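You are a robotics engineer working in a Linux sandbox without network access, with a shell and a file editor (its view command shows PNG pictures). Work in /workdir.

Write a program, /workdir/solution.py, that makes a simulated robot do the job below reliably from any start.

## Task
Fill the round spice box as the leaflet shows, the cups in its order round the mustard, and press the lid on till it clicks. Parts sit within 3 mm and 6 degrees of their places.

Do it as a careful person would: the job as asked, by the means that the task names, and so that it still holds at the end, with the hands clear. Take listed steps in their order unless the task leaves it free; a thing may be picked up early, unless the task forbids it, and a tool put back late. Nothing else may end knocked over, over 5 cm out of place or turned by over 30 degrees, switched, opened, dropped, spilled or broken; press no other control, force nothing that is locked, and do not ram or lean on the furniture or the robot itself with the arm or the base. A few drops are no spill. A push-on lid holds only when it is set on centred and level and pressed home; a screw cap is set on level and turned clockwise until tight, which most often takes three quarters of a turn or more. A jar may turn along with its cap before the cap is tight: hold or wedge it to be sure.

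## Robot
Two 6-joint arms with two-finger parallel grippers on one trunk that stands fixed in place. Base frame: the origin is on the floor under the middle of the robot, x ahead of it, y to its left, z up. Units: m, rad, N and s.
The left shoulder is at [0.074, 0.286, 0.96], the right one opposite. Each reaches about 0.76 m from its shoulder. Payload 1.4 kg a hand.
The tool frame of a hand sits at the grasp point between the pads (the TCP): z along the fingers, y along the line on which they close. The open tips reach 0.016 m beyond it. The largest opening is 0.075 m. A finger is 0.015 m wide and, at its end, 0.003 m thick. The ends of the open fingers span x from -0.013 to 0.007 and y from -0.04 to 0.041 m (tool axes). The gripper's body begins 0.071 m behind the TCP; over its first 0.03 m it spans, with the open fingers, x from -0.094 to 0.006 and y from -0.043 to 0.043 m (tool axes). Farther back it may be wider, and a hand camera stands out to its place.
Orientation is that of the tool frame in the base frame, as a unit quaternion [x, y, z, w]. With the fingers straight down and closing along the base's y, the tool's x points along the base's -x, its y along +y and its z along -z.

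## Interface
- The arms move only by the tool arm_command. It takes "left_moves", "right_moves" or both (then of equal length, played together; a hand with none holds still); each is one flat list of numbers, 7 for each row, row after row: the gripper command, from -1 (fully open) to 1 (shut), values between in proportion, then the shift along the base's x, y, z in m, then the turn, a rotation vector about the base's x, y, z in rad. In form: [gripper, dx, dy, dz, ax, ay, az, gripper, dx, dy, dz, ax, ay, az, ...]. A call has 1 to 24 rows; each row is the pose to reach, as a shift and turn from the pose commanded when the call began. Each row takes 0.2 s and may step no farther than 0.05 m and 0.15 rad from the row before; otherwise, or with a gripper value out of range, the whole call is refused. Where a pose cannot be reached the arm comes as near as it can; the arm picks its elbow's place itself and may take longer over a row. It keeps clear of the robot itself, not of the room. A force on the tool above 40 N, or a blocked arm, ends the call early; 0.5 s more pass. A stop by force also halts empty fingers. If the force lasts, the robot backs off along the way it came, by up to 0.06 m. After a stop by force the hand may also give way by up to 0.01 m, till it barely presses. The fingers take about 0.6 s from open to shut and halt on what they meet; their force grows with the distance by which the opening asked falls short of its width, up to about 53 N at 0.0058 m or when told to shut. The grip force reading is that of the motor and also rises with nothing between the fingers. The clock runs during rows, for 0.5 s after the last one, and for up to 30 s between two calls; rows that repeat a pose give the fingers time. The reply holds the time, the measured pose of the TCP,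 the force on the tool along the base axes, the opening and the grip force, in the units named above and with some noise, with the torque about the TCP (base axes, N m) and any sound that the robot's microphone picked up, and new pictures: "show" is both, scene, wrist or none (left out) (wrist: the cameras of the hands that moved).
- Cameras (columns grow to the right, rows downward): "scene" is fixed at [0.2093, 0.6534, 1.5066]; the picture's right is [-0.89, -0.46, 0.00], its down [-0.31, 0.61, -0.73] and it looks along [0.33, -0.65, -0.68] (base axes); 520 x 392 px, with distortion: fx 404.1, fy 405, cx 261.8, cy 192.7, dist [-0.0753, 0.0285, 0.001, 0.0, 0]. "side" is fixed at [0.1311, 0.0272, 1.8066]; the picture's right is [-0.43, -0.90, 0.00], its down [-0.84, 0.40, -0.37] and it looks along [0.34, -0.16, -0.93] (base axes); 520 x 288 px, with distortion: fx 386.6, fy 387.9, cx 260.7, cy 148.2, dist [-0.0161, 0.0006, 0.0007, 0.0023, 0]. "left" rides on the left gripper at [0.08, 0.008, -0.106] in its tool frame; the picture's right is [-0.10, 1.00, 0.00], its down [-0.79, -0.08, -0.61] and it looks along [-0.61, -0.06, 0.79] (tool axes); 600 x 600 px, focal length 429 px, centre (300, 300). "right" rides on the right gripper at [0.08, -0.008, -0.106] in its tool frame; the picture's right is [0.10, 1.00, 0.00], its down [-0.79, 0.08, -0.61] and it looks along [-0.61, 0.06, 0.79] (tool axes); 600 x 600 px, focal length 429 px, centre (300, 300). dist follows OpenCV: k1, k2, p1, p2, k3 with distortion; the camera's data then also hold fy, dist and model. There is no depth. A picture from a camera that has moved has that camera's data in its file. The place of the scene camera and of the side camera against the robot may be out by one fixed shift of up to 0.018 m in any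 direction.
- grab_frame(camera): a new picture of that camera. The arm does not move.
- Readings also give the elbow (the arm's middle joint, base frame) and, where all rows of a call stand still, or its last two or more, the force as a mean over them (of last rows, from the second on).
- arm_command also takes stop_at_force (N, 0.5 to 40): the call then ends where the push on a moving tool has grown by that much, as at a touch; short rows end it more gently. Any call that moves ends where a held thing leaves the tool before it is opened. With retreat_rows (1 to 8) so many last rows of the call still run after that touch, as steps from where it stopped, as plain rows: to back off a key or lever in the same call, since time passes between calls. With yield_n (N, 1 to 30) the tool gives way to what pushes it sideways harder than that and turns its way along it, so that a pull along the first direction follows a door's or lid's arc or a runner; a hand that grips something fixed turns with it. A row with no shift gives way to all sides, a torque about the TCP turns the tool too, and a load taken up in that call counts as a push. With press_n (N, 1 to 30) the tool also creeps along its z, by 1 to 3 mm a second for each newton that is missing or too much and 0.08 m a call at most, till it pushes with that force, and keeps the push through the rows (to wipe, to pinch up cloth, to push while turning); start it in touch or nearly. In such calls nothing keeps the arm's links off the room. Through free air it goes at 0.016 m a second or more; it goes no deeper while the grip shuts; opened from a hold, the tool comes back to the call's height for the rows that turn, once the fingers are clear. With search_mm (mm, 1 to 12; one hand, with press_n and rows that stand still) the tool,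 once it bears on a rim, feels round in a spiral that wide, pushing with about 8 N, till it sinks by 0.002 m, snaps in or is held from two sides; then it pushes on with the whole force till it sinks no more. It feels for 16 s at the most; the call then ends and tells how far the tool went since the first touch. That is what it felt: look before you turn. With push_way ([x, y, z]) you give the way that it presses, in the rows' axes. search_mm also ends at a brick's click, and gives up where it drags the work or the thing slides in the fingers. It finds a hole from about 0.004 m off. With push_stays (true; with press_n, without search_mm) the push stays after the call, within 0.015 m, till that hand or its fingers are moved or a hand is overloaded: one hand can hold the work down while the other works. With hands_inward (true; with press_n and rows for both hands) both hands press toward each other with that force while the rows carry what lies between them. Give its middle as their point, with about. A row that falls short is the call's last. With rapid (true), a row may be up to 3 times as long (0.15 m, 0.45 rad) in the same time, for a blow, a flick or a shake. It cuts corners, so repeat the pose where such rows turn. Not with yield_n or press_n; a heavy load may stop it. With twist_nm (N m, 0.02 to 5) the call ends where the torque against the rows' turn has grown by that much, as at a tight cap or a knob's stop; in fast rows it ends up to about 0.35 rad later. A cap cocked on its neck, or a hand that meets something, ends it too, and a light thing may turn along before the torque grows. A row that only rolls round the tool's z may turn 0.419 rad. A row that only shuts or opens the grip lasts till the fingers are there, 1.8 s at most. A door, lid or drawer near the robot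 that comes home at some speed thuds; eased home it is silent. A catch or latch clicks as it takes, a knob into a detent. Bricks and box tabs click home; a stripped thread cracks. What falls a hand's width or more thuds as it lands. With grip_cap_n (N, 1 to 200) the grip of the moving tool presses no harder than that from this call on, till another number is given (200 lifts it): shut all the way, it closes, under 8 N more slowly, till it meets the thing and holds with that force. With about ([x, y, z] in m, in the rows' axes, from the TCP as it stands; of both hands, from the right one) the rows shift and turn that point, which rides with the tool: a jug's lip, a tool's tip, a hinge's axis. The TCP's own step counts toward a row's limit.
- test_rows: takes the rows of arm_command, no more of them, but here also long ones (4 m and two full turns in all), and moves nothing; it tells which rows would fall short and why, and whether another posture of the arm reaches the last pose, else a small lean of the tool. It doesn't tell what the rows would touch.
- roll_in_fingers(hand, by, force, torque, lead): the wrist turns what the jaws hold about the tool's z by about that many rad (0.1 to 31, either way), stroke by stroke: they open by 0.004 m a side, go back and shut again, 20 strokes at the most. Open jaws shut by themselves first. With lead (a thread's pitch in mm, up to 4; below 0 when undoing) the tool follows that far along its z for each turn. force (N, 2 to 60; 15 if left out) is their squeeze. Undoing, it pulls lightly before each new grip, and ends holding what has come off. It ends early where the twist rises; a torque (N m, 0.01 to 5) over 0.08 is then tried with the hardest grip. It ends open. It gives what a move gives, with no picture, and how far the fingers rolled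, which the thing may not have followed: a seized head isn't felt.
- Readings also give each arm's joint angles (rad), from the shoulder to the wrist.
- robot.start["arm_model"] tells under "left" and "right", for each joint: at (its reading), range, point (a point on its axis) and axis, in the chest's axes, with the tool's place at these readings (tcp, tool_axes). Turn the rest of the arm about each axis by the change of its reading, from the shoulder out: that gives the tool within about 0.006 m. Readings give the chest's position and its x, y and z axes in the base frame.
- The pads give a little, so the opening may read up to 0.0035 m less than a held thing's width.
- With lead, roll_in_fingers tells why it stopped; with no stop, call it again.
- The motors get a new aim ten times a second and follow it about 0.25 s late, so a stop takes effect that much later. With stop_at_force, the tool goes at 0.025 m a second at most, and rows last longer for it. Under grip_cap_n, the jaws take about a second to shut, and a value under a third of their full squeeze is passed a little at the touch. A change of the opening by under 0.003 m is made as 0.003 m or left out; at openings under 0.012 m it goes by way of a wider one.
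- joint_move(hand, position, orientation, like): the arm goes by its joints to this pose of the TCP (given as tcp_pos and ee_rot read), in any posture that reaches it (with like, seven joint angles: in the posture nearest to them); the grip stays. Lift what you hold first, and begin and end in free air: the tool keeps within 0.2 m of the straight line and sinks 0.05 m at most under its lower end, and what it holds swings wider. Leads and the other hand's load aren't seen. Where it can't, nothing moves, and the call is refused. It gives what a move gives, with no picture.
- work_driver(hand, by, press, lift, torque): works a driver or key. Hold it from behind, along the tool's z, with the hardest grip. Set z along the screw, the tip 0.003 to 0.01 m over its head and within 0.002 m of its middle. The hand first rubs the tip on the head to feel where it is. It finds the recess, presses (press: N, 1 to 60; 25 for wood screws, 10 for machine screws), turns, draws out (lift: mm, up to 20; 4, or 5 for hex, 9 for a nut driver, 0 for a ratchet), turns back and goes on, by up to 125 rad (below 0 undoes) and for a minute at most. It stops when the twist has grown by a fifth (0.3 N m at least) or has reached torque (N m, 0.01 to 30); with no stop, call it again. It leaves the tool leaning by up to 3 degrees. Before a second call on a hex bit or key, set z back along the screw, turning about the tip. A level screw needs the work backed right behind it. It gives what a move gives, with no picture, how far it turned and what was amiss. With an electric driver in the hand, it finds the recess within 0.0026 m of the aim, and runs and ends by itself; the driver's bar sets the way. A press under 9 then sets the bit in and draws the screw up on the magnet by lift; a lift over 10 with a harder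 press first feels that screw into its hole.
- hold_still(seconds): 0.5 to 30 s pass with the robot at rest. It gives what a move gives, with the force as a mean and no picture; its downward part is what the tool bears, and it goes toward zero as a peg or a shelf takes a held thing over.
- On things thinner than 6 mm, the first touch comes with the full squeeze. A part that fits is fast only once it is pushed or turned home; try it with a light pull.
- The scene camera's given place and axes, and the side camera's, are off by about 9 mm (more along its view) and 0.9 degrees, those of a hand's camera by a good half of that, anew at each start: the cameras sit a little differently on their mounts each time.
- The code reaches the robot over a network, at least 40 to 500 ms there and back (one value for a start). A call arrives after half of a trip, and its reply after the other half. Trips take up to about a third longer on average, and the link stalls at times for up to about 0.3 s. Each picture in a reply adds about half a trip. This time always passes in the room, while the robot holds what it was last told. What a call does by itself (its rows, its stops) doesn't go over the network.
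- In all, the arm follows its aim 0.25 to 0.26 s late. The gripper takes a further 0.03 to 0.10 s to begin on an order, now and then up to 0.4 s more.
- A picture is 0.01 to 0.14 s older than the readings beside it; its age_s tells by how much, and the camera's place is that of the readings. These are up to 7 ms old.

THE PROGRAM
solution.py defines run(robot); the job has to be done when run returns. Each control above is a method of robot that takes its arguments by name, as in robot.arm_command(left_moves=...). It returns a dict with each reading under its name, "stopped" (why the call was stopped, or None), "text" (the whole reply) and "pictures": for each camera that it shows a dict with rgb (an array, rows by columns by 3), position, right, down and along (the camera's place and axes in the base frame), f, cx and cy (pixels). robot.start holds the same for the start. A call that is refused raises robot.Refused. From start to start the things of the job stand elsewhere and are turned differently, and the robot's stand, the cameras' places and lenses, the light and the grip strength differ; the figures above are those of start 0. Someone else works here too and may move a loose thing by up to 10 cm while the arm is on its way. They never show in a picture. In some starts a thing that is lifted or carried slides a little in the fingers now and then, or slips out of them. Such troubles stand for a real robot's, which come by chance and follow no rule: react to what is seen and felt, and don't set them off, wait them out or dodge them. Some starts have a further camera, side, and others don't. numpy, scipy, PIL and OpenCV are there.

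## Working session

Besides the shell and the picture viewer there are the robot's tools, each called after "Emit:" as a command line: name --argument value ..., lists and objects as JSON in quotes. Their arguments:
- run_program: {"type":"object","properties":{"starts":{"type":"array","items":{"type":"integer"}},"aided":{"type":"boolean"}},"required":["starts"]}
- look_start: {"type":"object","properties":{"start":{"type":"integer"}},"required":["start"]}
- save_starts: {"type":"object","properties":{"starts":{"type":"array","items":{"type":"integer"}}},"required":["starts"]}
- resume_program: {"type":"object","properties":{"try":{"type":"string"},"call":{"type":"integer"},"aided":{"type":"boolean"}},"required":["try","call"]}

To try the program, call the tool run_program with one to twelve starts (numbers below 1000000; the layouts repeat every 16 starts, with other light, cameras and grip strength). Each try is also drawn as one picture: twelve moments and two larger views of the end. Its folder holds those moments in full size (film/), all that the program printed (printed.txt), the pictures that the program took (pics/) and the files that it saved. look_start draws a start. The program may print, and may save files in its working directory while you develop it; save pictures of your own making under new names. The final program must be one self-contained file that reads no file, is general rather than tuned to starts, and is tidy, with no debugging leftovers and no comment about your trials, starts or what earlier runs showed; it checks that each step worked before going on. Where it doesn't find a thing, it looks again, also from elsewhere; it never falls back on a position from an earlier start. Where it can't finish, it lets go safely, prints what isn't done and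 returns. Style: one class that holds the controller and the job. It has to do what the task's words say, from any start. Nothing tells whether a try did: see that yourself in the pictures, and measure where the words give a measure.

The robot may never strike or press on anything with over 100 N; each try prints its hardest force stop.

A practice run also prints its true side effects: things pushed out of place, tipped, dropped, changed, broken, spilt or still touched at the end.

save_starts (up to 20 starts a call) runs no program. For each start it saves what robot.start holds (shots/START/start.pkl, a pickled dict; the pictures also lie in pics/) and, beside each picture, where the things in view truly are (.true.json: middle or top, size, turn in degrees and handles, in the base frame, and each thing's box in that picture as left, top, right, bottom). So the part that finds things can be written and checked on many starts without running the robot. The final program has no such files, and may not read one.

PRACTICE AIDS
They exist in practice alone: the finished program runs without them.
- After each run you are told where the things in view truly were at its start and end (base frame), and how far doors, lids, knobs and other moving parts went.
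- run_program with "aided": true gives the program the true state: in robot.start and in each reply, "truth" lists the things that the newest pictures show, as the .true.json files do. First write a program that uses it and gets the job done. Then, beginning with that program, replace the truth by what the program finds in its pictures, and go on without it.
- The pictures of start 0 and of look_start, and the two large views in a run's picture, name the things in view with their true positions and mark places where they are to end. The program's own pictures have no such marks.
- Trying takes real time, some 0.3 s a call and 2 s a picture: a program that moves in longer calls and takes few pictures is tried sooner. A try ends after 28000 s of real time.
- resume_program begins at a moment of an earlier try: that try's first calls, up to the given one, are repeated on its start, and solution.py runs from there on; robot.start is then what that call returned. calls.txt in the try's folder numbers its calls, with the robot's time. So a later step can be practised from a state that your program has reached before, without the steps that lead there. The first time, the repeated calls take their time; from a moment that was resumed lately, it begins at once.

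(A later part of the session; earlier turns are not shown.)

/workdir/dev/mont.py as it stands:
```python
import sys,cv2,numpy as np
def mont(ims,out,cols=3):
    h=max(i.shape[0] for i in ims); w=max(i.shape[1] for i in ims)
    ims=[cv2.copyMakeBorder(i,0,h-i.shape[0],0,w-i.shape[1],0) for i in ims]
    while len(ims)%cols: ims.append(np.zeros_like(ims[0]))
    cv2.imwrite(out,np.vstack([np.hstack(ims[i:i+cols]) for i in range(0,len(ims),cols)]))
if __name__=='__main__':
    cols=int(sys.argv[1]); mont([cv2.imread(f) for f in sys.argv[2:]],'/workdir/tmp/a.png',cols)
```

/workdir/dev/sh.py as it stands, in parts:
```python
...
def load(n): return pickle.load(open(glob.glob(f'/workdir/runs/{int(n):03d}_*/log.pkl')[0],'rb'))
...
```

View /workdir/tmp/a.png

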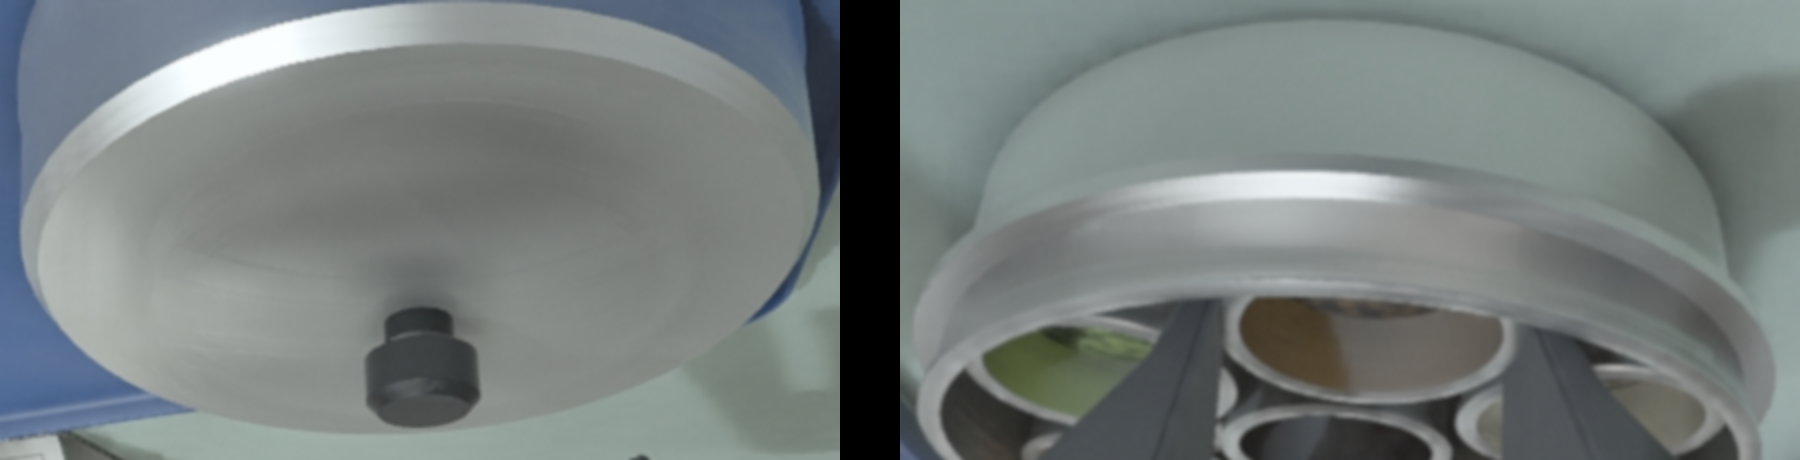

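```bash
cd /workdir; ls; ls dev src runs; cat src/a_geo.py
```

```text
dev
pics
runs
shots
solution.py
src
start0
tmp
dev:
base.py
dv.py
e1.py
e2.py
e3.py
e4.py
e5.py
e5b.py
e6.py
kin.py
mont.py
sh.py
vis0.py

runs:
002_start13
003_start0
004_start8
005_start2
006_start2
007_start2
008_start2

src:
a_geo.py
b_vis.py
"""Fill the round spice box as its leaflet shows and press the lid on.

Each arm first calibrates its joints and its camera on the round things in view. Every part is then
picked, measured in the fingers and steered to its place by the hand camera, and checked there.
Poses are 4 x 4 matrices in the base frame; lengths are in metres.
"""
from types import SimpleNamespace

import cv2
import numpy as np
from numpy.linalg import inv, norm
from scipy.optimize import least_squares
from scipy.spatial.transform import Rotation

DEG = np.pi / 180
X, Y, Z = np.eye(3)

# The leaflet: the cups clockwise round the mustard, and the spoon's slot over the last of them.
RING = ("urad dal", "chilli", "turmeric", "chana dal", "fennel", "cumin")
CUPS = ("mustard",) + RING
RING_RADIUS = 0.0508
SLOT_RADIUS, SLOT_LENGTH, SLOT_WIDTH = 0.042, 0.078, 0.024

# The parts. Cups, box and plate have their origin in the middle of their rim, and the plate's x
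# points to the spoon's slot. The lid has its origin in the middle of its lower edge. Sticks and
# spoon have theirs in their middle, with x along them, toward the spoon's bowl.
CUP_RADIUS, CUP_INSIDE, CUP_HEIGHT, CUP_SEAT = 0.024, 0.020, 0.036, -0.008
BOX_RADIUS, BOX_INSIDE, BOX_HEIGHT = 0.080, 0.0768, 0.048
PLATE_RADIUS, PLATE_INSIDE, PLATE_HEIGHT, PLATE_SEAT = 0.0795, 0.072, 0.008, 0.002
LID_RADIUS = 0.084
TRAY_FLOOR = 0.004

# A finger's outline in the hand's picture, in tool axes; y counts outward from the pad.
FINGER_OUTLINE = np.array([(-0.026, 0, -0.0136), (-0.005, 0, 0.0138), (0.0063, 0, 0.015),
                           (0.006, 0.0028, 0.016), (0.006, 0.0084, -0.011), (0.006, 0.0186, -0.036)])
FINGER_ROOT = np.array([(0.006, 0.027, -0.058), (-0.09, 0.027, -0.058), (-0.09, 0, -0.058)])
JOINTS = [0, 1, 3, 4, 5, 6]
JOINT_LAG = np.array([0.0025, 0.008, 0.005, 0.0055, 0.0065, 0.003])


def turn(vector):
    """The pose that turns by a rotation vector."""
    pose = np.eye(4)
    pose[:3, :3] = cv2.Rodrigues(np.asarray(vector, float))[0]
    return pose


def shift(vector):
    """The pose that shifts by a vector."""
    pose = np.eye(4)
    pose[:3, 3] = vector
    return pose


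def origin(pose):
    return pose[:3, 3].copy()


def placed(pose, point):
    """The pose with its origin moved to the point."""
    return shift(point - origin(pose)) @ pose


def nudged(pose, change):
    """The pose shifted by change[:3] and turned about its origin by change[3:]."""
    return placed(turn(change[3:]) @ pose, origin(pose) + change[:3])


def difference(goal, pose):
    """The change that nudges the pose to the goal."""
    rotation = Rotation.from_matrix(goal[:3, :3] @ pose[:3, :3].T)
    return np.r_[origin(goal) - origin(pose), rotation.as_rotvec()]


def apply(pose, points):
    return np.asarray(points) @ pose[:3, :3].T + pose[:3, 3]


def unit(vectors):
    return vectors / (norm(vectors, axis=-1, keepdims=True) + 1e-12)


def bearing(vector):
    return np.arctan2(vector[1], vector[0])


def toward(angle):
    return np.stack([np.cos(angle), np.sin(angle), np.zeros_like(angle)], -1)


def wrapped(angle, period=2 * np.pi):
    return (angle + period / 2) % period - period / 2


def hand_down(heading, tilt, lean=0.0):
    """Fingers down and camera behind; tilted toward the heading, then leant about it."""
    return turn(Z * heading) @ turn(X * lean) @ turn(Y * (np.pi - tilt))


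def read_arm(model, chest):
    """An arm's dimensions, from the robot's own model of it."""
    points = np.array(model["point"])[JOINTS] + chest
    axes = unit(np.array(model["axis"])[JOINTS])
    tool = shift(np.array(model["tcp"]) + chest)
    tool[:3, :3] = Rotation.from_matrix(np.array(model["tool_axes"]).T).as_matrix()
    wrist = points[5] + axes[5] * ((points[4] - points[5]) @ axes[5])
    arm = SimpleNamespace(
        points=points, axes=axes, tool=tool, at=np.array(model["at"])[JOINTS],
        limits=np.array(model["range"])[JOINTS], wrist=apply(inv(tool), wrist),
        shoulder=norm((points[1] - points[0])[:2]), upper=norm(points[2] - points[1]),
        fore=norm(points[3] - points[2]), link=norm(wrist - points[3]), sign=np.ones(6), zero=np.zeros(6))
    angles = joints_for(arm, tool)[0]
    arm.sign = np.sign(joints_for(arm, tool_at(arm, arm.at + 0.02))[0] - angles)
    arm.zero = arm.at - arm.sign * angles
    return arm


def tool_at(arm, joints):
    """Forward kinematics."""
    pose = np.eye(4)
    for point, axis, angle in zip(arm.points, arm.axes, joints - arm.at):
        link = turn(axis * angle)
        link[:3, 3] = point - link[:3, :3] @ point
        pose = pose @ link
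    return pose @ arm.tool


def joints_for(arm, pose):
    """Inverse kinematics, elbow up: the joint angles, and how much reach is to spare."""
    wrist = apply(pose, arm.wrist) - arm.points[0]
    swing = bearing(wrist)
    out, side, along = toward(swing), toward(swing + np.pi / 2), pose[:3, 2]
    pitch = np.arctan2(along @ out, along[2]) % (2 * np.pi)
    ahead = wrist @ out - arm.shoulder - arm.link * np.sin(pitch)
    up = wrist[2] + arm.points[0, 2] - arm.points[1, 2] - arm.link * np.cos(pitch)
    span = np.hypot(ahead, up)
    elbow = np.arccos(np.clip((span ** 2 - arm.upper ** 2 - arm.fore ** 2) / (2 * arm.upper * arm.fore), -1, 1))
    shoulder = np.arctan2(ahead, up) - np.arctan2(arm.fore * np.sin(elbow), arm.upper + arm.fore * np.cos(elbow))
    roll = np.arctan2(side @ pose[:3, 0], side @ pose[:3, 1])
    angles = np.array([swing, shoulder, elbow, pitch - shoulder - elbow, np.arcsin(along @ side), roll])
    return arm.zero + arm.sign * angles, arm.upper + arm.fore - span
```

```bash
cd /workdir; cat src/b_vis.py; cat dev/dv.py; cat dev/sh.py; cat dev/base.py
```

```text
def camera_pose(picture):
    pose = shift(picture["position"])
    axes = np.array([picture["right"], picture["down"], picture["along"]]).T
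    pose[:3, :3] = Rotation.from_matrix(axes).as_matrix()
    return pose


def make_view(picture, pose):
    """A picture made ready for measuring; "tone" holds brightness and two colour differences."""
    rgb = cv2.GaussianBlur(np.asarray(picture["rgb"], np.float32), (0, 0), 0.8)
    tone = rgb @ np.array([[1 / 3, 1, -0.5], [1 / 3, -1, -0.5], [1 / 3, 0, 1]], np.float32)
    tone[..., 1:] = cv2.GaussianBlur(tone[..., 1:], (0, 0), 0.8)
    return SimpleNamespace(rgb=rgb, tone=tone, pose=pose, focal=picture["f"],
                           centre=np.array([picture["cx"], picture["cy"]]) - 0.5,
                           clear=np.pad(np.ones(np.subtract(rgb.shape[:2], 8), np.uint8), 4))


def project(view, points):
    local = apply(inv(view.pose), points)
    return local[..., :2] / np.maximum(local[..., 2:], 0.005) * view.focal + view.centre


def lookup(image, pixels):
    """The image's values at the nearest pixels."""
    spots = np.clip(np.rint(pixels), 0, np.subtract(image.shape[1::-1], 1)).astype(int)
    return image[spots[..., 1], spots[..., 0]]


def sample(image, pixels):
    """The image's values, interpolated, at a table of pixels."""
    return cv2.remap(image, pixels.astype(np.float32), None, cv2.INTER_LINEAR)


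def without(view, points, convex=True):
    """The view with the part that these points enclose marked as hidden."""
    corners = np.rint(project(view, points)).astype(np.int32)
    corners = cv2.convexHull(corners) if convex else corners
    clear = cv2.polylines(cv2.fillPoly(view.clear.copy(), [corners], 0), [corners], True, 0, 7)
    return SimpleNamespace(**{**vars(view), "clear": clear})


# An outline is a table with a row for each of its points: place, direction of the edge, and
# contrast (1: brighter to the left of the edge seen from above, -1: darker, 0: either way).

def circle(radius, height=0.0, contrast=0, count=72):
    angles = np.arange(count) * 2 * np.pi / count
    return np.c_[radius * toward(angles) + height * Z, toward(angles + np.pi / 2), np.full(count, contrast)]


def lines(corners, contrast=0, spacing=0.002):
    rows = []
    for start, end in zip(np.array(corners[:-1]), np.array(corners[1:])):
        count = max(2, round(norm(end - start) / spacing))
        rows += [[*(start + (end - start) * (k + 0.5) / count), *unit(end - start), contrast] for k in range(count)]
    return np.array(rows)


def moved(outline, pose):
    return np.c_[apply(pose, outline[:, :3]), outline[:, 3:6] @ pose[:3, :3].T, outline[:, 6]]


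def facing(outline, eye):
    """The part of a circle round an upright wall that is turned toward the eye."""
    return outline[np.sum(unit(outline[:, :2]) * unit(eye[:2] - outline[:, :2]), 1) > 0.1]


def trace(view, shape, pose):
    """A shape's outline as this view sees it: points, their pixels, the edges' normals and contrasts."""
    outline = moved(shape(apply(inv(pose), origin(view.pose))), pose)
    points = outline[:, :3]
    pixels = project(view, points)
    along = unit(project(view, points + 1e-4 * outline[:, 3:6]) - pixels)
    return points, pixels, np.c_[along[:, 1], -along[:, 0]], outline[:, 6]


def edge_strength(change, contrast):
    return np.where(contrast == 0, norm(change, axis=-1), np.maximum(change[..., 0] * contrast, 0))


def grid(reach, step, heights=(0.0,)):
    """Level shifts within this reach, at each of the heights."""
    line = np.arange(-round(reach / step), round(reach / step) + 1) * step
    shifts = np.stack(np.meshgrid(line, line, heights), -1).reshape(-1, 3)
    return shifts[norm(shifts[:, :2], axis=1) <= reach + step / 2]


def match(view, shape, pose, shifts):
    """How well the shape's outline lies on edges of the picture, for each shift of the pose."""
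    if not hasattr(view, "slopes"):
        tone = cv2.GaussianBlur(view.tone, (0, 0), 0.9)
        level = cv2.blur(tone[..., 0], (15, 15))[..., None] + 30
        view.slopes = [cv2.Sobel(tone, -1, k, 1 - k, scale=1 / 8) / level for k in (1, 0)]
    points, _, normals, contrast = trace(view, shape, pose)
    pixels = project(view, points + shifts[:, None])
    change = lookup(view.slopes[0], pixels) * normals[:, :1] + lookup(view.slopes[1], pixels) * normals[:, 1:]
    strength, seen = edge_strength(change, contrast), lookup(view.clear, pixels)
    counts = seen.sum(1)
    return np.sum(seen * strength / (strength + 0.03), 1) / np.maximum(counts, 0.8 * counts.max() + 1)


def nearest_edges(view, pixels, normals, contrast, reach):
    """How far along its normal each pixel lies from an edge, and how distinct that edge is (0 to 1)."""
    steps = np.arange(-reach - 1, reach + 1.1, 0.5)
    profile = sample(view.tone, pixels[:, None] + normals[:, None] * steps[:, None])
    change = (profile[:, 2:] - profile[:, :-2]) / (profile[..., :1].mean(1, keepdims=True) + 30)
    strength = edge_strength(change, contrast[:, None])
    before, here, after, steps = strength[:, :-2], strength[:, 1:-1], strength[:, 2:], steps[2:-2]
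    distinct = here ** 2 / (here ** 2 + 0.015 ** 2) * (here >= before) * (here > after)
    best = np.arange(len(pixels)), np.argmax(distinct * np.sqrt(here) * np.exp(-(steps / reach) ** 2), 1)
    fine = 0.25 * (after - before)[best] / np.maximum((2 * here - before - after)[best], 1e-9)
    return steps[best[1]] + np.clip(fine, -0.25, 0.25), distinct[best] * lookup(view.clear, pixels)


def fit(view, shape, guess, doubt, shifts=None, reaches=(5, 3, 2, 2)):
    """Fit a shape to the picture's edges, from a guess whose six figures are in doubt by so much.

    Gives the pose, the share of the outline that is in view, and the share of that which lies on edges.
    """
    pose = guess
    if shifts is not None:
        pose = shift(shifts[np.argmax(match(view, shape, guess, shifts))]) @ guess
    trust = np.diag(1 / np.square(doubt))
    for reach in reaches:
        points, pixels, normals, contrast = trace(view, shape, pose)
        gaps, distinct = nearest_edges(view, pixels, normals, contrast, reach)
        pull = np.stack([np.sum((project(view, points + 1e-5 * axis) - pixels) * normals, 1) / 1e-5
                         for axis in (X, Y, Z)], 1)
        slopes = np.c_[pull, np.cross(points - origin(pose), pull)]
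        change, astray = np.zeros(6), difference(pose, guess)
        for scale in (reach, reach / 2, reach / 3):
            weights = 0.5 * distinct / (1 + ((gaps - slopes @ change) / scale) ** 2)
            change = np.linalg.solve((slopes.T * weights) @ slopes + trust, slopes.T @ (weights * gaps) - trust @ astray)
        pose = nudged(pose, change)
    seen = lookup(view.clear, pixels)
    support = np.sum(distinct * (abs(gaps - slopes @ change) < 1.0)) / max(seen.sum(), 1)
    return SimpleNamespace(pose=pose, seen=seen.mean(), support=support)
import sys; sys.path.insert(0,'/workdir/dev')
from sh import *
for f in sorted(glob.glob('/workdir/src/*.py')): exec(compile(open(f).read(),f,'exec'))
np.set_printoptions(precision=2,suppress=True,linewidth=170)
def draw(view,items,k=1,gamma=0.7):
    im=cv2.resize((255*(view.rgb[:,:,::-1]/255)**gamma).astype(np.uint8),None,fx=k,fy=k,interpolation=cv2.INTER_CUBIC)
    for shape,pose in items:
        _,px,_,_=trace(view,shape,pose)
        for u,s in zip(px,lookup(view.clear,px)):
            if s: cv2.circle(im,tuple(int(a) for a in ((u+0.5)*k-0.5)*16),16,(0,0,255),-1,cv2.LINE_AA,4)
    return im
def onz(view,u,z):
    d=view.pose[:3,:3]@np.r_[(np.array(u)-view.centre)/view.focal,1]; c=origin(view.pose); return c+d*(z-c[2])/d[2]
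def raw(r,h): return make_view(r['pictures'][h],camera_pose(r['pictures'][h]))
def tr(r,n): return [t for t in r['truth'] if t['name'].startswith(n)]
def refine(views,poses,mk,par,free,doubt,it=6):
    """joint fit of shape parameters over several views"""
    par=np.array(par,float); poses=list(poses)
    for i in range(it):
        reach=4 if i<2 else 2; D=[]
        for v,p in zip(views,poses):
            _,px,n,c=trace(v,mk(par),p); g,w=nearest_edges(v,px,n,c,reach); D.append((px+n*g[:,None],n,w,apply(inv(p),origin(v.pose))))
        def f(x):
            q=par.copy(); q[free]+=x[:len(free)]; out=[x[:len(free)]*100]
            for j,(v,p,(u,n,w,eye)) in enumerate(zip(views,poses,D)):
                d=x[len(free)+6*j:][:6]; P=apply(nudged(p,d),mk(q)(eye)[:,:3]); out+=[w*((project(v,P)-u)*n).sum(1),d/np.array(doubt)]
            return np.concatenate(out)
        s=least_squares(f,np.zeros(len(free)+6*len(views)),loss='cauchy',f_scale=0.7,x_scale=1e-3); par[free]+=s.x[:len(free)]
        poses=[nudged(p,s.x[len(free)+6*j:][:6]) for j,p in enumerate(poses)]
    return par,poses
import sys,pickle,glob,cv2,numpy as np
sys.path.insert(0,'/workdir/dev')
from mont import mont
def load(n): return pickle.load(open(glob.glob(f'/workdir/runs/{int(n):03d}_*/log.pkl')[0],'rb'))
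if __name__=='__main__':
    L=load(sys.argv[1]); ims=[]
    for i in sys.argv[3:]:
        for c,p in L[int(i)][1]['pictures'].items():
            im=p['rgb'][:,:,::-1].copy(); cv2.putText(im,f'{i} {L[int(i)][0]}',(5,im.shape[0]-10),0,0.6,(0,255,255),1); ims.append(im)
    mont(ims,'/workdir/tmp/a.png',int(sys.argv[2]))
import pickle, time
import numpy as np, cv2
from scipy.spatial.transform import Rotation as Rot
DOWN = Rot.from_quat([0,1,0,0])
def ori(yaw=0., pitch=0.):
    return Rot.from_euler('z',yaw,degrees=True)*Rot.from_euler('y',-pitch,degrees=True)*DOWN
class X:
    def __init__(s, robot):
        s.r=robot; s.last=robot.start; s.log=[]
        s.cp={h:np.array(robot.start[h+'_tcp_pos']) for h in('left','right')}
        s.cr={h:Rot.from_quat(robot.start[h+'_ee_rot']) for h in('left','right')}
        s.g={h:-1. for h in('left','right')}
        s.rec('start',robot.start)
    def rec(s,tag,r):
        s.last=r; s.log.append((tag,dict(r)))
    def save(s):
        pickle.dump(s.log,open('log.pkl','wb'))
    def truth(s,name,r=None):
        t=(r or s.r.start)['truth']
        if isinstance(t,dict): t=t['things']
        return [a for a in t if a['name']==name]
    def move(s,h,p=None,R=None,g=None,step=0.03,hold=0,tag='',quiet=False,**kw):
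        p=s.cp[h] if p is None else np.array(p,float); R=s.cr[h] if R is None else R
        if g is not None: s.g[h]=g
        while True:
            d=p-s.cp[h]; rv=(R*s.cr[h].inv()).as_rotvec()
            n=max(1,int(np.ceil(max(np.linalg.norm(d)/step,np.linalg.norm(rv)/0.13))))
            m=min(n,24-hold)
            rows=[[s.g[h],*(d*i/n),*(rv*i/n)] for i in range(1,m+1)]
            rows+= [rows[-1]]*hold
            k=dict(kw)
            if m<n: k.pop('show',None)
            r=s.r.arm_command(**{h+'_moves':[float(x) for row in rows for x in row]},**k)
            s.cp[h]=s.cp[h]+d*m/n; s.cr[h]=Rot.from_rotvec(rv*m/n)*s.cr[h]
            r=dict(r); r['cmd']=(h,s.cp[h].copy(),s.cr[h].as_quat())
            s.rec(tag,r)
            e=np.array(r[h+'_tcp_pos'])-s.cp[h]; er=(Rot.from_quat(r[h+'_ee_rot'])*s.cr[h].inv()).as_rotvec()
            if not quiet: print(len(s.log)-1,tag,h,'t',r['time'],'cmd',s.cp[h].round(4),'err',(e*1000).round(1),np.degrees(er).round(1),'F',r[h+'_contact_force'],'op',r[h+'_opening'],r[h+'_gripper_force'],r['stopped'])
            if m==n or r['stopped']: return r
    def grab(s,cam,tag=''):
        r=s.r.grab_frame(camera=cam); s.log.append((tag,dict(r))); return r
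```

```bash
cd /workdir; cat dev/e5.py; cat dev/e6.py; cat dev/mont.py; python3 -c "
import sys; sys.path.insert(0,'dev')
from sh import *
L=load(7)
r=L[0][1]
print(r.keys())
for t in r['truth']: print(t)
print(L[5][1].keys())
print(L[5][1]['text'])
print(r['arm_model']['right'])
"
```

```text
G=np.array([-0.001,0,0.009])
class Y(X):
    def __init__(s,robot):
        X.__init__(s,robot); st=robot.start
        s.T={}; s.upd(st)
    def upd(s,r):
        st=[t for t in r['truth'] if t['name']=='cinnamon stick']
        for t in r['truth']: s.T[t['name']]=t
        if len(st)==2: s.T['s0'],s.T['s1']=st
        elif st and 's0' in s.T:
            s.T[min(('s0','s1'),key=lambda n:np.linalg.norm(s.c(n)-st[0]['centre']))]=st[0]
    def c(s,n): return np.array(s.T[n]['centre'])
    def go(s,h,p,R,n=0,look=None,**kw):
        p=np.array(p)-R.apply(G)
        r=s.move(h,p,R,quiet=True,**kw)
        for i in range(n):
            e=p-r[h+'_tcp_pos']
            if np.linalg.norm(e)<0.0008: break
            r=s.move(h,s.cp[h]+e,quiet=True)
        if 'out of reach' in r['text'] or r['stopped']: print('!!',p,r['stopped'],[l for l in r['text'].split('\n') if 'reach' in l])
        if look: s.look(h,look)
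    def look(s,h,tag):
        r=s.move(h,quiet=True,show='wrist',tag=tag); s.upd(r)
    def rep(s,h,n,tag):
        t=s.T[n]; r=s.last; print(len(s.log)-1,tag,n,t['centre'],t['yaw'],t['tilt'],'G',(r[h+'_tcp_pos']+s.cr[h].apply(G)).round(4),'F',r[h+'_contact_force'],r[h+'_opening'],r[h+'_gripper_force'],r.get('sound',''))
    def servo(s,h,n,goal,it=2,tag=''):
        for i in range(it):
            e=goal-s.c(n)
            if i and abs(e).max()<0.0007: break
            s.move(h,s.cp[h]+e,step=0.008,quiet=True,show='wrist',tag=tag+' '+n); s.upd(s.last)
        s.rep(h,n,tag)
def gr(w): return 1-2*w/0.075
def run(robot):
    x=Y(robot); h='right'
    try:
        x.move('left',[0.3,0.3,0.97],quiet=True)
        B='round spice box'; b=x.c(B); R=ori(25,20)
        x.go(h,[0.45,b[1]-0.03,0.88],ori(25,10),look='box')
        x.go(h,[b[0]-0.045,b[1],0.82],R,g=gr(0.01),look='box')
        x.go(h,[b[0]-0.045,b[1],0.772],R,step=0.015)
        x.go(h,[0.425-0.066,b[1],0.772],R,step=0.008)
        x.go(h,[0.425-0.05,b[1],0.772],R,step=0.008)
        x.go(h,[0.425-0.05,b[1],0.83],R)
        x.go(h,[0.45,b[1]+0.02,0.85],ori(30,0),g=-1,look='box'); x.rep(h,B,'dragged'); b=x.c(B)
        for n,a,psi,th in (('mustard',None,35,15),('urad dal',120,110,15),('chilli powder',60,50,15),('turmeric',0,-10,22),('chana dal',300,110,10),('fennel',240,50,20),('cumin',180,0,22)):
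            n+=' cup'; c=x.c(n); R=ori(np.degrees(np.arctan2(c[1]+0.3,c[0]-0.06)),th)
            x.go(h,[c[0],c[1],0.825],R,g=-1,look='over '+n)
            x.go(h,[c[0],c[1],0.795],R,n=2,look='near '+n)
            x.go(h,[c[0],c[1],0.774],R,n=3,step=0.01)
            x.move(h,g=1,hold=6,grip_cap_n=20,quiet=True); x.look(h,'grip '+n); x.rep(h,n,'grip')
            x.go(h,[c[0],c[1],0.83],R,step=0.012,look='lift '+n); x.rep(h,n,'lift')
            t=b[:2]+(0 if a is None else 0.051*np.array([np.cos(np.radians(a)),np.sin(np.radians(a))])); R=ori(psi,th)
            x.go(h,[*t,0.83],R,step=0.02,look='above '+n)
            print('goal',t.round(4))
            x.servo(h,n,np.r_[t,0.812],2,'high'); x.servo(h,n,np.r_[t,0.785],2,'mid'); x.servo(h,n,np.r_[t,0.763],3,'low')
            x.move(h,g=gr(0.053),hold=3,quiet=True); x.look(h,'open '+n); x.rep(h,n,'open')
            x.move(h,x.cp[h]+[0,0,0.05],step=0.01,quiet=True); x.look(h,'done '+n)
        x.go(h,[0.45,b[1]+0.02,0.85],ori(30,0),g=-1,look='box')
    finally: x.save()
def run(robot):
    x=Y(robot); h='left'
    def put(n,c): x.T[n]={'centre':c}
    put('inner plate',[0.436,0.258,0.755]); put('s0',[0.565,-0.255,0.751]); put('s1',[0.565,-0.345,0.751]); put('little spice spoon',[0.625,-0.355,0.754]); put('spice box lid',[0.595,0.383,0.773])
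    B='round spice box'; b=x.c(B)
    try:
        x.go('right',[0.38,-0.3,0.92],ori(0,0))
        n='inner plate'; c=x.c(n); R=ori(-25,12)
        x.go(h,[c[0]+0.0,c[1],0.87],ori(-25,0),g=-1,look='plate')
        x.go(h,[c[0],c[1],0.79],R,n=2,look='near '+n)
        x.go(h,[c[0],c[1],0.759],R,n=3,step=0.01)
        x.move(h,g=1,hold=8,grip_cap_n=35,quiet=True); x.look(h,'grip '+n); x.rep(h,n,'grip')
        x.go(h,[c[0],c[1],0.82],R,step=0.012,look='lift '+n); x.rep(h,n,'lift')
        x.go(h,[*b[:2],0.82],R,step=0.02,look='above '+n)
        for z in (0.81,0.801,0.796,0.793): x.servo(h,n,np.r_[b[:2],z],2,'down')
        x.move(h,g=gr(0.04),hold=3,quiet=True); x.look(h,'open '+n); x.rep(h,n,'open')
        x.move(h,x.cp[h]+[0,0,0.05],step=0.01,quiet=True); x.look(h,'done '+n)
        x.go(h,[0.38,0.3,0.92],ori(0,0))
        h='right'
        x.go(h,[0.42,0,0.86],ori(35,0),look='plate')
        for n,a,psi,lam,z in (('little spice spoon',180,90,15,0.756),('s0',60,-30,8,0.755),('s1',300,30,8,0.755)):
            c=x.c(n); R=Rot.from_euler('y',-lam,degrees=True)*ori(90,5); a+=x.T['inner plate']['yaw']+90; psi+=x.T['inner plate']['yaw']+90
            if lam==15: c=c+[0,0.006,0]
            x.go(h,[0.48,c[1],0.86],ori(0,5),look='far '+n)
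            x.go(h,[c[0]-0.01,c[1],0.81],R,g=gr(0.036),n=1,look='over '+n)
            x.go(h,[c[0],c[1],0.78],R,n=2,look='near '+n)
            x.go(h,[c[0],c[1],z],R,n=3,step=0.01)
            x.move(h,g=1,hold=6,grip_cap_n=15,quiet=True); x.look(h,'grip '+n); x.rep(h,n,'grip')
            x.go(h,[c[0]-0.01,c[1],0.815],R,step=0.012,look='lift '+n); x.rep(h,n,'lift')
            t=x.c('inner plate')[:2]+0.042*np.array([np.cos(np.radians(a)),np.sin(np.radians(a))]); R=ori(psi,5)
            if n=='s0': R=Rot.from_rotvec(np.radians(12)*np.array([np.cos(np.radians(psi)),np.sin(np.radians(psi)),0]))*R
            x.go(h,[*t,0.825],R,step=0.02,look='above '+n)
            print('goal',t.round(4))
            x.servo(h,n,np.r_[t,0.805],2,'high'); x.servo(h,n,np.r_[t,0.793],2,'low')
            x.move(h,g=gr(0.022),hold=3,quiet=True); x.look(h,'open '+n)
            x.move(h,x.cp[h]+[0,0,0.04],step=0.01,quiet=True); x.look(h,'done '+n); x.rep(h,n,'done')
        x.go(h,[0.42,0,0.86],ori(35,0),g=-1,look='plate')
        x.go('right',[0.38,-0.3,0.92],ori(0,0))
    finally: x.save()
import sys,cv2,numpy as np
def mont(ims,out,cols=3):
    h=max(i.shape[0] for i in ims); w=max(i.shape[1] for i in ims)
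    ims=[cv2.copyMakeBorder(i,0,h-i.shape[0],0,w-i.shape[1],0) for i in ims]
    while len(ims)%cols: ims.append(np.zeros_like(ims[0]))
    cv2.imwrite(out,np.vstack([np.hstack(ims[i:i+cols]) for i in range(0,len(ims),cols)]))
if __name__=='__main__':
    cols=int(sys.argv[1]); mont([cv2.imread(f) for f in sys.argv[2:]],'/workdir/tmp/a.png',cols)
dict_keys(['stopped', 'text', 'time', 'left_tcp_pos', 'left_ee_rot', 'left_contact_force', 'left_wrist_torque', 'left_opening', 'left_gripper_force', 'left_joint angles', 'left_elbow', 'right_tcp_pos', 'right_ee_rot', 'right_contact_force', 'right_wrist_torque', 'right_opening', 'right_gripper_force', 'right_joint angles', 'right_elbow', 'chest position', 'chest axes', 'truth', 'pictures', 'arm_model'])
{'name': 'round spice box', 'centre': [0.55, 0.004, 0.764], 'size': [0.167, 0.167, 0.048], 'yaw': -74.0, 'tilt': 0, 'foot_top_z': [0.74, 0.788]}
{'name': 'mustard cup', 'centre': [0.495, -0.28, 0.762], 'size': [0.048, 0.048, 0.036], 'yaw': -90.0, 'tilt': 0, 'foot_top_z': [0.744, 0.78]}
{'name': 'turmeric cup', 'centre': [0.41, -0.18, 0.762], 'size': [0.048, 0.048, 0.036], 'yaw': -90.0, 'tilt': 0, 'foot_top_z': [0.744, 0.78]}
{'name': 'chilli powder cup', 'centre': [0.495, -0.18, 0.762], 'size': [0.048, 0.048, 0.036], 'yaw': -90.0, 'tilt': 0, 'foot_top_z': [0.744, 0.78]}
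{'name': 'urad dal cup', 'centre': [0.58, -0.18, 0.762], 'size': [0.048, 0.048, 0.036], 'yaw': -90.0, 'tilt': 0, 'foot_top_z': [0.744, 0.78]}
{'name': 'cumin cup', 'centre': [0.41, -0.38, 0.762], 'size': [0.048, 0.048, 0.036], 'yaw': -90.0, 'tilt': 0, 'foot_top_z': [0.744, 0.78]}
{'name': 'fennel cup', 'centre': [0.495, -0.38, 0.762], 'size': [0.048, 0.048, 0.036], 'yaw': -90.0, 'tilt': 0, 'foot_top_z': [0.744, 0.78]}
{'name': 'chana dal cup', 'centre': [0.41, -0.28, 0.762], 'size': [0.048, 0.048, 0.036], 'yaw': -90.0, 'tilt': 0, 'foot_top_z': [0.744, 0.78]}
{'name': 'inner plate', 'centre': [0.436, 0.258, 0.755], 'size': [0.159, 0.159, 0.022], 'yaw': -93.0, 'tilt': 0, 'foot_top_z': [0.744, 0.766]}
{'name': 'cinnamon stick', 'centre': [0.565, -0.255, 0.751], 'size': [0.066, 0.014, 0.014], 'yaw': -90.0, 'tilt': 0, 'foot_top_z': [0.744, 0.758]}
{'name': 'cinnamon stick', 'centre': [0.565, -0.345, 0.751], 'size': [0.066, 0.014, 0.014], 'yaw': -90.0, 'tilt': 0, 'foot_top_z': [0.744, 0.758]}
{'name': 'little spice spoon', 'centre': [0.625, -0.355, 0.754], 'size': [0.068, 0.017, 0.009], 'yaw': -90.0, 'tilt': 0, 'foot_top_z': [0.75, 0.759]}
{'name': 'spice box lid', 'centre': [0.595, 0.383, 0.773], 'size': [0.168, 0.168, 0.058], 'yaw': -93.0, 'tilt': 0, 'foot_top_z': [0.744, 0.802]}
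{'name': 'blue tray', 'centre': [0.519, 0.322, 0.747], 'size': [0.32, 0.34, 0.014], 'yaw': -93.0, 'tilt': 0, 'foot_top_z': [0.74, 0.754]}
{'name': 'dishcloth', 'centre': [0.556, -0.597, 0.759], 'corners': [[0.495, -0.666, 0.777], [0.665, -0.674, 0.755], [0.7, -0.522, 0.741], [0.486, -0.513, 0.753]], 'top_z': 0.801, 'own_corners': [[0.514, -0.574, 0.741], [0.511, -0.653, 0.747], [0.653, -0.644, 0.742], [0.7, -0.522, 0.741]], 'lies_open': 0.27}
{'name': 'navy tray', 'centre': [0.52, -0.28, 0.747], 'size': [0.32, 0.34, 0.014], 'yaw': -90.0, 'tilt': 0, 'foot_top_z': [0.74, 0.754]}
dict_keys(['stopped', 'text', 'time', 'left_tcp_pos', 'left_ee_rot', 'left_contact_force', 'left_mean force', 'left_wrist_torque', 'left_opening', 'left_gripper_force', 'left_joint angles', 'left_elbow', 'right_tcp_pos', 'right_ee_rot', 'right_contact_force', 'right_mean force', 'right_wrist_torque', 'right_opening', 'right_gripper_force', 'right_joint angles', 'right_elbow', "right joints allow a turn about the tool's z of", 'chest position', 'chest axes', 'truth', 'pictures', 'cmd'])
time: 10.0
left_tcp_pos: [0.2989, 0.3004, 0.9699]
left_ee_rot: [0.001, 1.0, -0.007, 0.006]
left_contact_force: [0.7, -0.7, 0.7]
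left_mean force: [0.88, -0.05, 0.17]
left_wrist_torque: [0.05, 0.02, 0.01]
left_opening: 0.075
left_gripper_force: 0.1
left_joint angles: [-0.01, 0.03, 0.0, 1.833, 1.265, 1.557, -0.012]
left_elbow: [0.0879, 0.2999, 1.2241]
right_tcp_pos: [0.5011, 0.0025, 0.8314]
right_ee_rot: [-0.212, 0.962, 0.041, 0.169]
right_contact_force: [-1.0, -1.1, -0.5]
right_mean force: [-1.71, -1.02, 0.12]
right_wrist_torque: [-0.02, 0.03, -0.02]
right_opening: 0.0095
right_gripper_force: 0.1
right_joint angles: [0.604, 1.011, 0.0, 0.913, 0.874, 1.621, 0.162]
right_elbow: [0.26, -0.1621, 1.1]
right joints allow a turn about the tool's z of: [1.92, -2.269]
chest position: [-0.0001, -0.0001, 0.9601]
chest axes: [[1.0, 0.0, 0.0], [0.0, 1.0, 0.0], [0.0, 0.0, 1.0]]
{'at': [-0.69848, 0.08116, 0.0, 1.80729, 1.24913, 1.58249, -0.69656], 'range': [[-2.58309, 3.01942], [-1.53589, 2.05949], [0.0, 0.0], [0.03491, 3.05433], [-1.53589, 1.53589], [0.03491, 3.10669], [-2.05949, 2.05949]], 'point': [[0.06, -0.3, -0.0409], [0.0753, -0.3128, 0.0], [0.0753, -0.3128, 0.0], [0.0917, -0.3266, 0.2631], [0.2843, -0.4883, 0.2436], [0.3148, -0.514, 0.1698], [0.2844, -0.489, 0.1343]], 'axis': [[0.0, 0.0, 1.0], [0.6431, 0.7658, 0.0], [0.0, 0.0, 0.0], [0.6431, 0.7658, 0.0], [0.6431, 0.7658, 0.0], [-0.7658, 0.6431, -0.004], [-0.0045, -0.0115, -0.9999]], 'slides': [False, False, False, False, False, False, False], 'tcp': [0.2398, -0.4904, 0.0035], 'tool_axes': [[-1.0, 0.0021, 0.0044], [0.002, 0.9999, -0.0115], [-0.0045, -0.0115, -0.9999]]}
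```

View /workdir/start0/pics/000_scene.png

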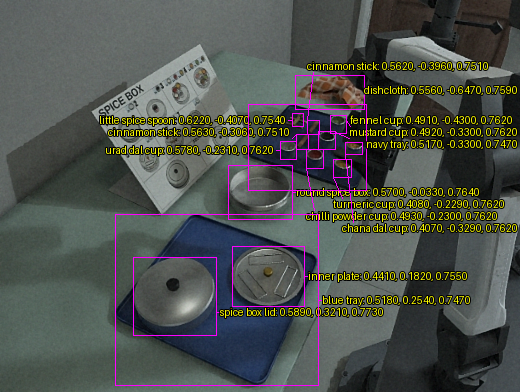

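```bash
cd /workdir; python3 -c "
import sys; sys.path.insert(0,'dev')
from sh import *
for n in (3,4,7,8):
    L=load(n); print(n,[(i,t) for i,(t,r) in enumerate(L) if r.get('pictures')])
"; python3 dev/sh.py 4 2 2 3 9 10
```

```text
3 [(0, 'start'), (1, 'plate'), (2, 'plate'), (3, 'lid'), (4, 'tray'), (5, 'spoon'), (7, 'box'), (8, 'leaf'), (9, 'leaf'), (10, 'leaf'), (11, '')]
4 [(0, 'start'), (2, 'lid'), (3, 'lid'), (6, 'spoon'), (7, 'spoon'), (9, 'box'), (10, 'box'), (12, 'leaf'), (13, 'leaf'), (14, 'leaf'), (15, 'leaf'), (16, 'leaf'), (17, 'leaf'), (18, 'leaf'), (19, 'leaf')]
7 [(0, 'start'), (3, 'box'), (5, 'box'), (11, 'box'), (13, 'over mustard cup'), (17, 'near mustard cup'), (23, 'grip mustard cup'), (25, 'lift mustard cup'), (27, 'above mustard cup'), (28, 'high mustard cup'), (29, 'high mustard cup'), (30, 'mid mustard cup'), (31, 'mid mustard cup'), (32, 'low mustard cup'), (33, 'low mustard cup'), (35, 'open mustard cup'), (37, 'done mustard cup'), (39, 'over urad dal cup'), (43, 'near urad dal cup'), (49, 'grip urad dal cup'), (51, 'lift urad dal cup'), (53, 'above urad dal cup'), (54, 'high urad dal cup'), (55, 'high urad dal cup'), (56, 'mid urad dal cup'), (57, 'mid urad dal cup'), (58, 'low urad dal cup'), (59, 'low urad dal cup'), (61, 'open urad dal cup'), (63, 'done urad dal cup'), (65, 'over chilli powder cup'), (69, 'near chilli powder cup'), (75, 'grip chilli powder cup'), (77, 'lift chilli powder cup'), (79, 'above chilli powder cup'), (80, 'high chilli powder cup'), (81, 'high chilli powder cup'), (82, 'mid chilli powder cup'), (83, 'mid chilli powder cup'), (84, 'low chilli powder cup'), (85, 'low chilli powder cup'), (86, 'low chilli powder cup'), (88, 'open chilli powder cup'), (90, 'done chilli powder cup'), (92, 'over turmeric cup'), (96,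 'near turmeric cup'), (102, 'grip turmeric cup'), (104, 'lift turmeric cup'), (106, 'above turmeric cup'), (107, 'high turmeric cup'), (108, 'high turmeric cup'), (109, 'mid turmeric cup'), (110, 'mid turmeric cup'), (111, 'low turmeric cup'), (112, 'low turmeric cup'), (113, 'low turmeric cup'), (115, 'open turmeric cup'), (117, 'done turmeric cup'), (119, 'over chana dal cup'), (123, 'near chana dal cup'), (128, 'grip chana dal cup'), (130, 'lift chana dal cup'), (132, 'above chana dal cup'), (133, 'high chana dal cup'), (134, 'high chana dal cup'), (135, 'mid chana dal cup'), (136, 'mid chana dal cup'), (137, 'low chana dal cup'), (138, 'low chana dal cup'), (139, 'low chana dal cup'), (141, 'open chana dal cup'), (143, 'done chana dal cup'), (145, 'over fennel cup'), (149, 'near fennel cup'), (155, 'grip fennel cup'), (157, 'lift fennel cup'), (159, 'above fennel cup'), (160, 'high fennel cup'), (161, 'high fennel cup'), (162, 'mid fennel cup'), (163, 'mid fennel cup'), (164, 'low fennel cup'), (165, 'low fennel cup'), (166, 'low fennel cup'), (168, 'open fennel cup'), (170, 'done fennel cup'), (172, 'over cumin cup'), (176, 'near cumin cup'), (182, 'grip cumin cup'), (184, 'lift cumin cup'), (186, 'above cumin cup'), (187, 'high cumin cup'), (188, 'high cumin cup'), (189, 'mid cumin cup'), (190, 'mid cumin cup'), (191, 'low cumin cup'), (192, 'low cumin cup'), (193, 'low cumin cup'), (195, 'open cumin cup'), (197, 'done cumin cup'), (199, 'box')]
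8 [(0, 'start'), (3, 'plate'), (7, 'near inner plate'), (11, 'grip inner plate'), (13, 'lift inner plate'), (15, 'above inner plate'), (16, 'down inner plate'), (17, 'down inner plate'), (18, 'down inner plate'), (19, 'down inner plate'), (20, 'down inner plate'), (21, 'down inner plate'), (22, 'down inner plate'), (23, 'down inner plate'), (25, 'open inner plate'), (27, 'done inner plate'), (30, 'plate'), (32, 'far little spice spoon'), (35, 'over little spice spoon'), (39, 'near little spice spoon'), (45, 'grip little spice spoon'), (47, 'lift little spice spoon'), (50, 'above little spice spoon'), (52, 'high little spice spoon'), (54, 'high little spice spoon'), (56, 'low little spice spoon'), (58, 'low little spice spoon'), (60, 'open little spice spoon'), (62, 'done little spice spoon'), (65, 'far s0'), (68, 'over s0'), (72, 'near s0'), (78, 'grip s0'), (80, 'lift s0'), (83, 'above s0'), (87, 'high s0'), (91, 'high s0'), (95, 'low s0'), (99, 'low s0'), (101, 'open s0'), (103, 'done s0'), (109, 'far s1'), (112, 'over s1'), (116, 'near s1'), (122, 'grip s1'), (124, 'lift s1'), (127, 'above s1'), (131, 'high s1'), (135, 'high s1'), (139, 'low s1'), (143, 'low s1'), (145, 'open s1'), (147, 'done s1'), (152, 'plate')]
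```

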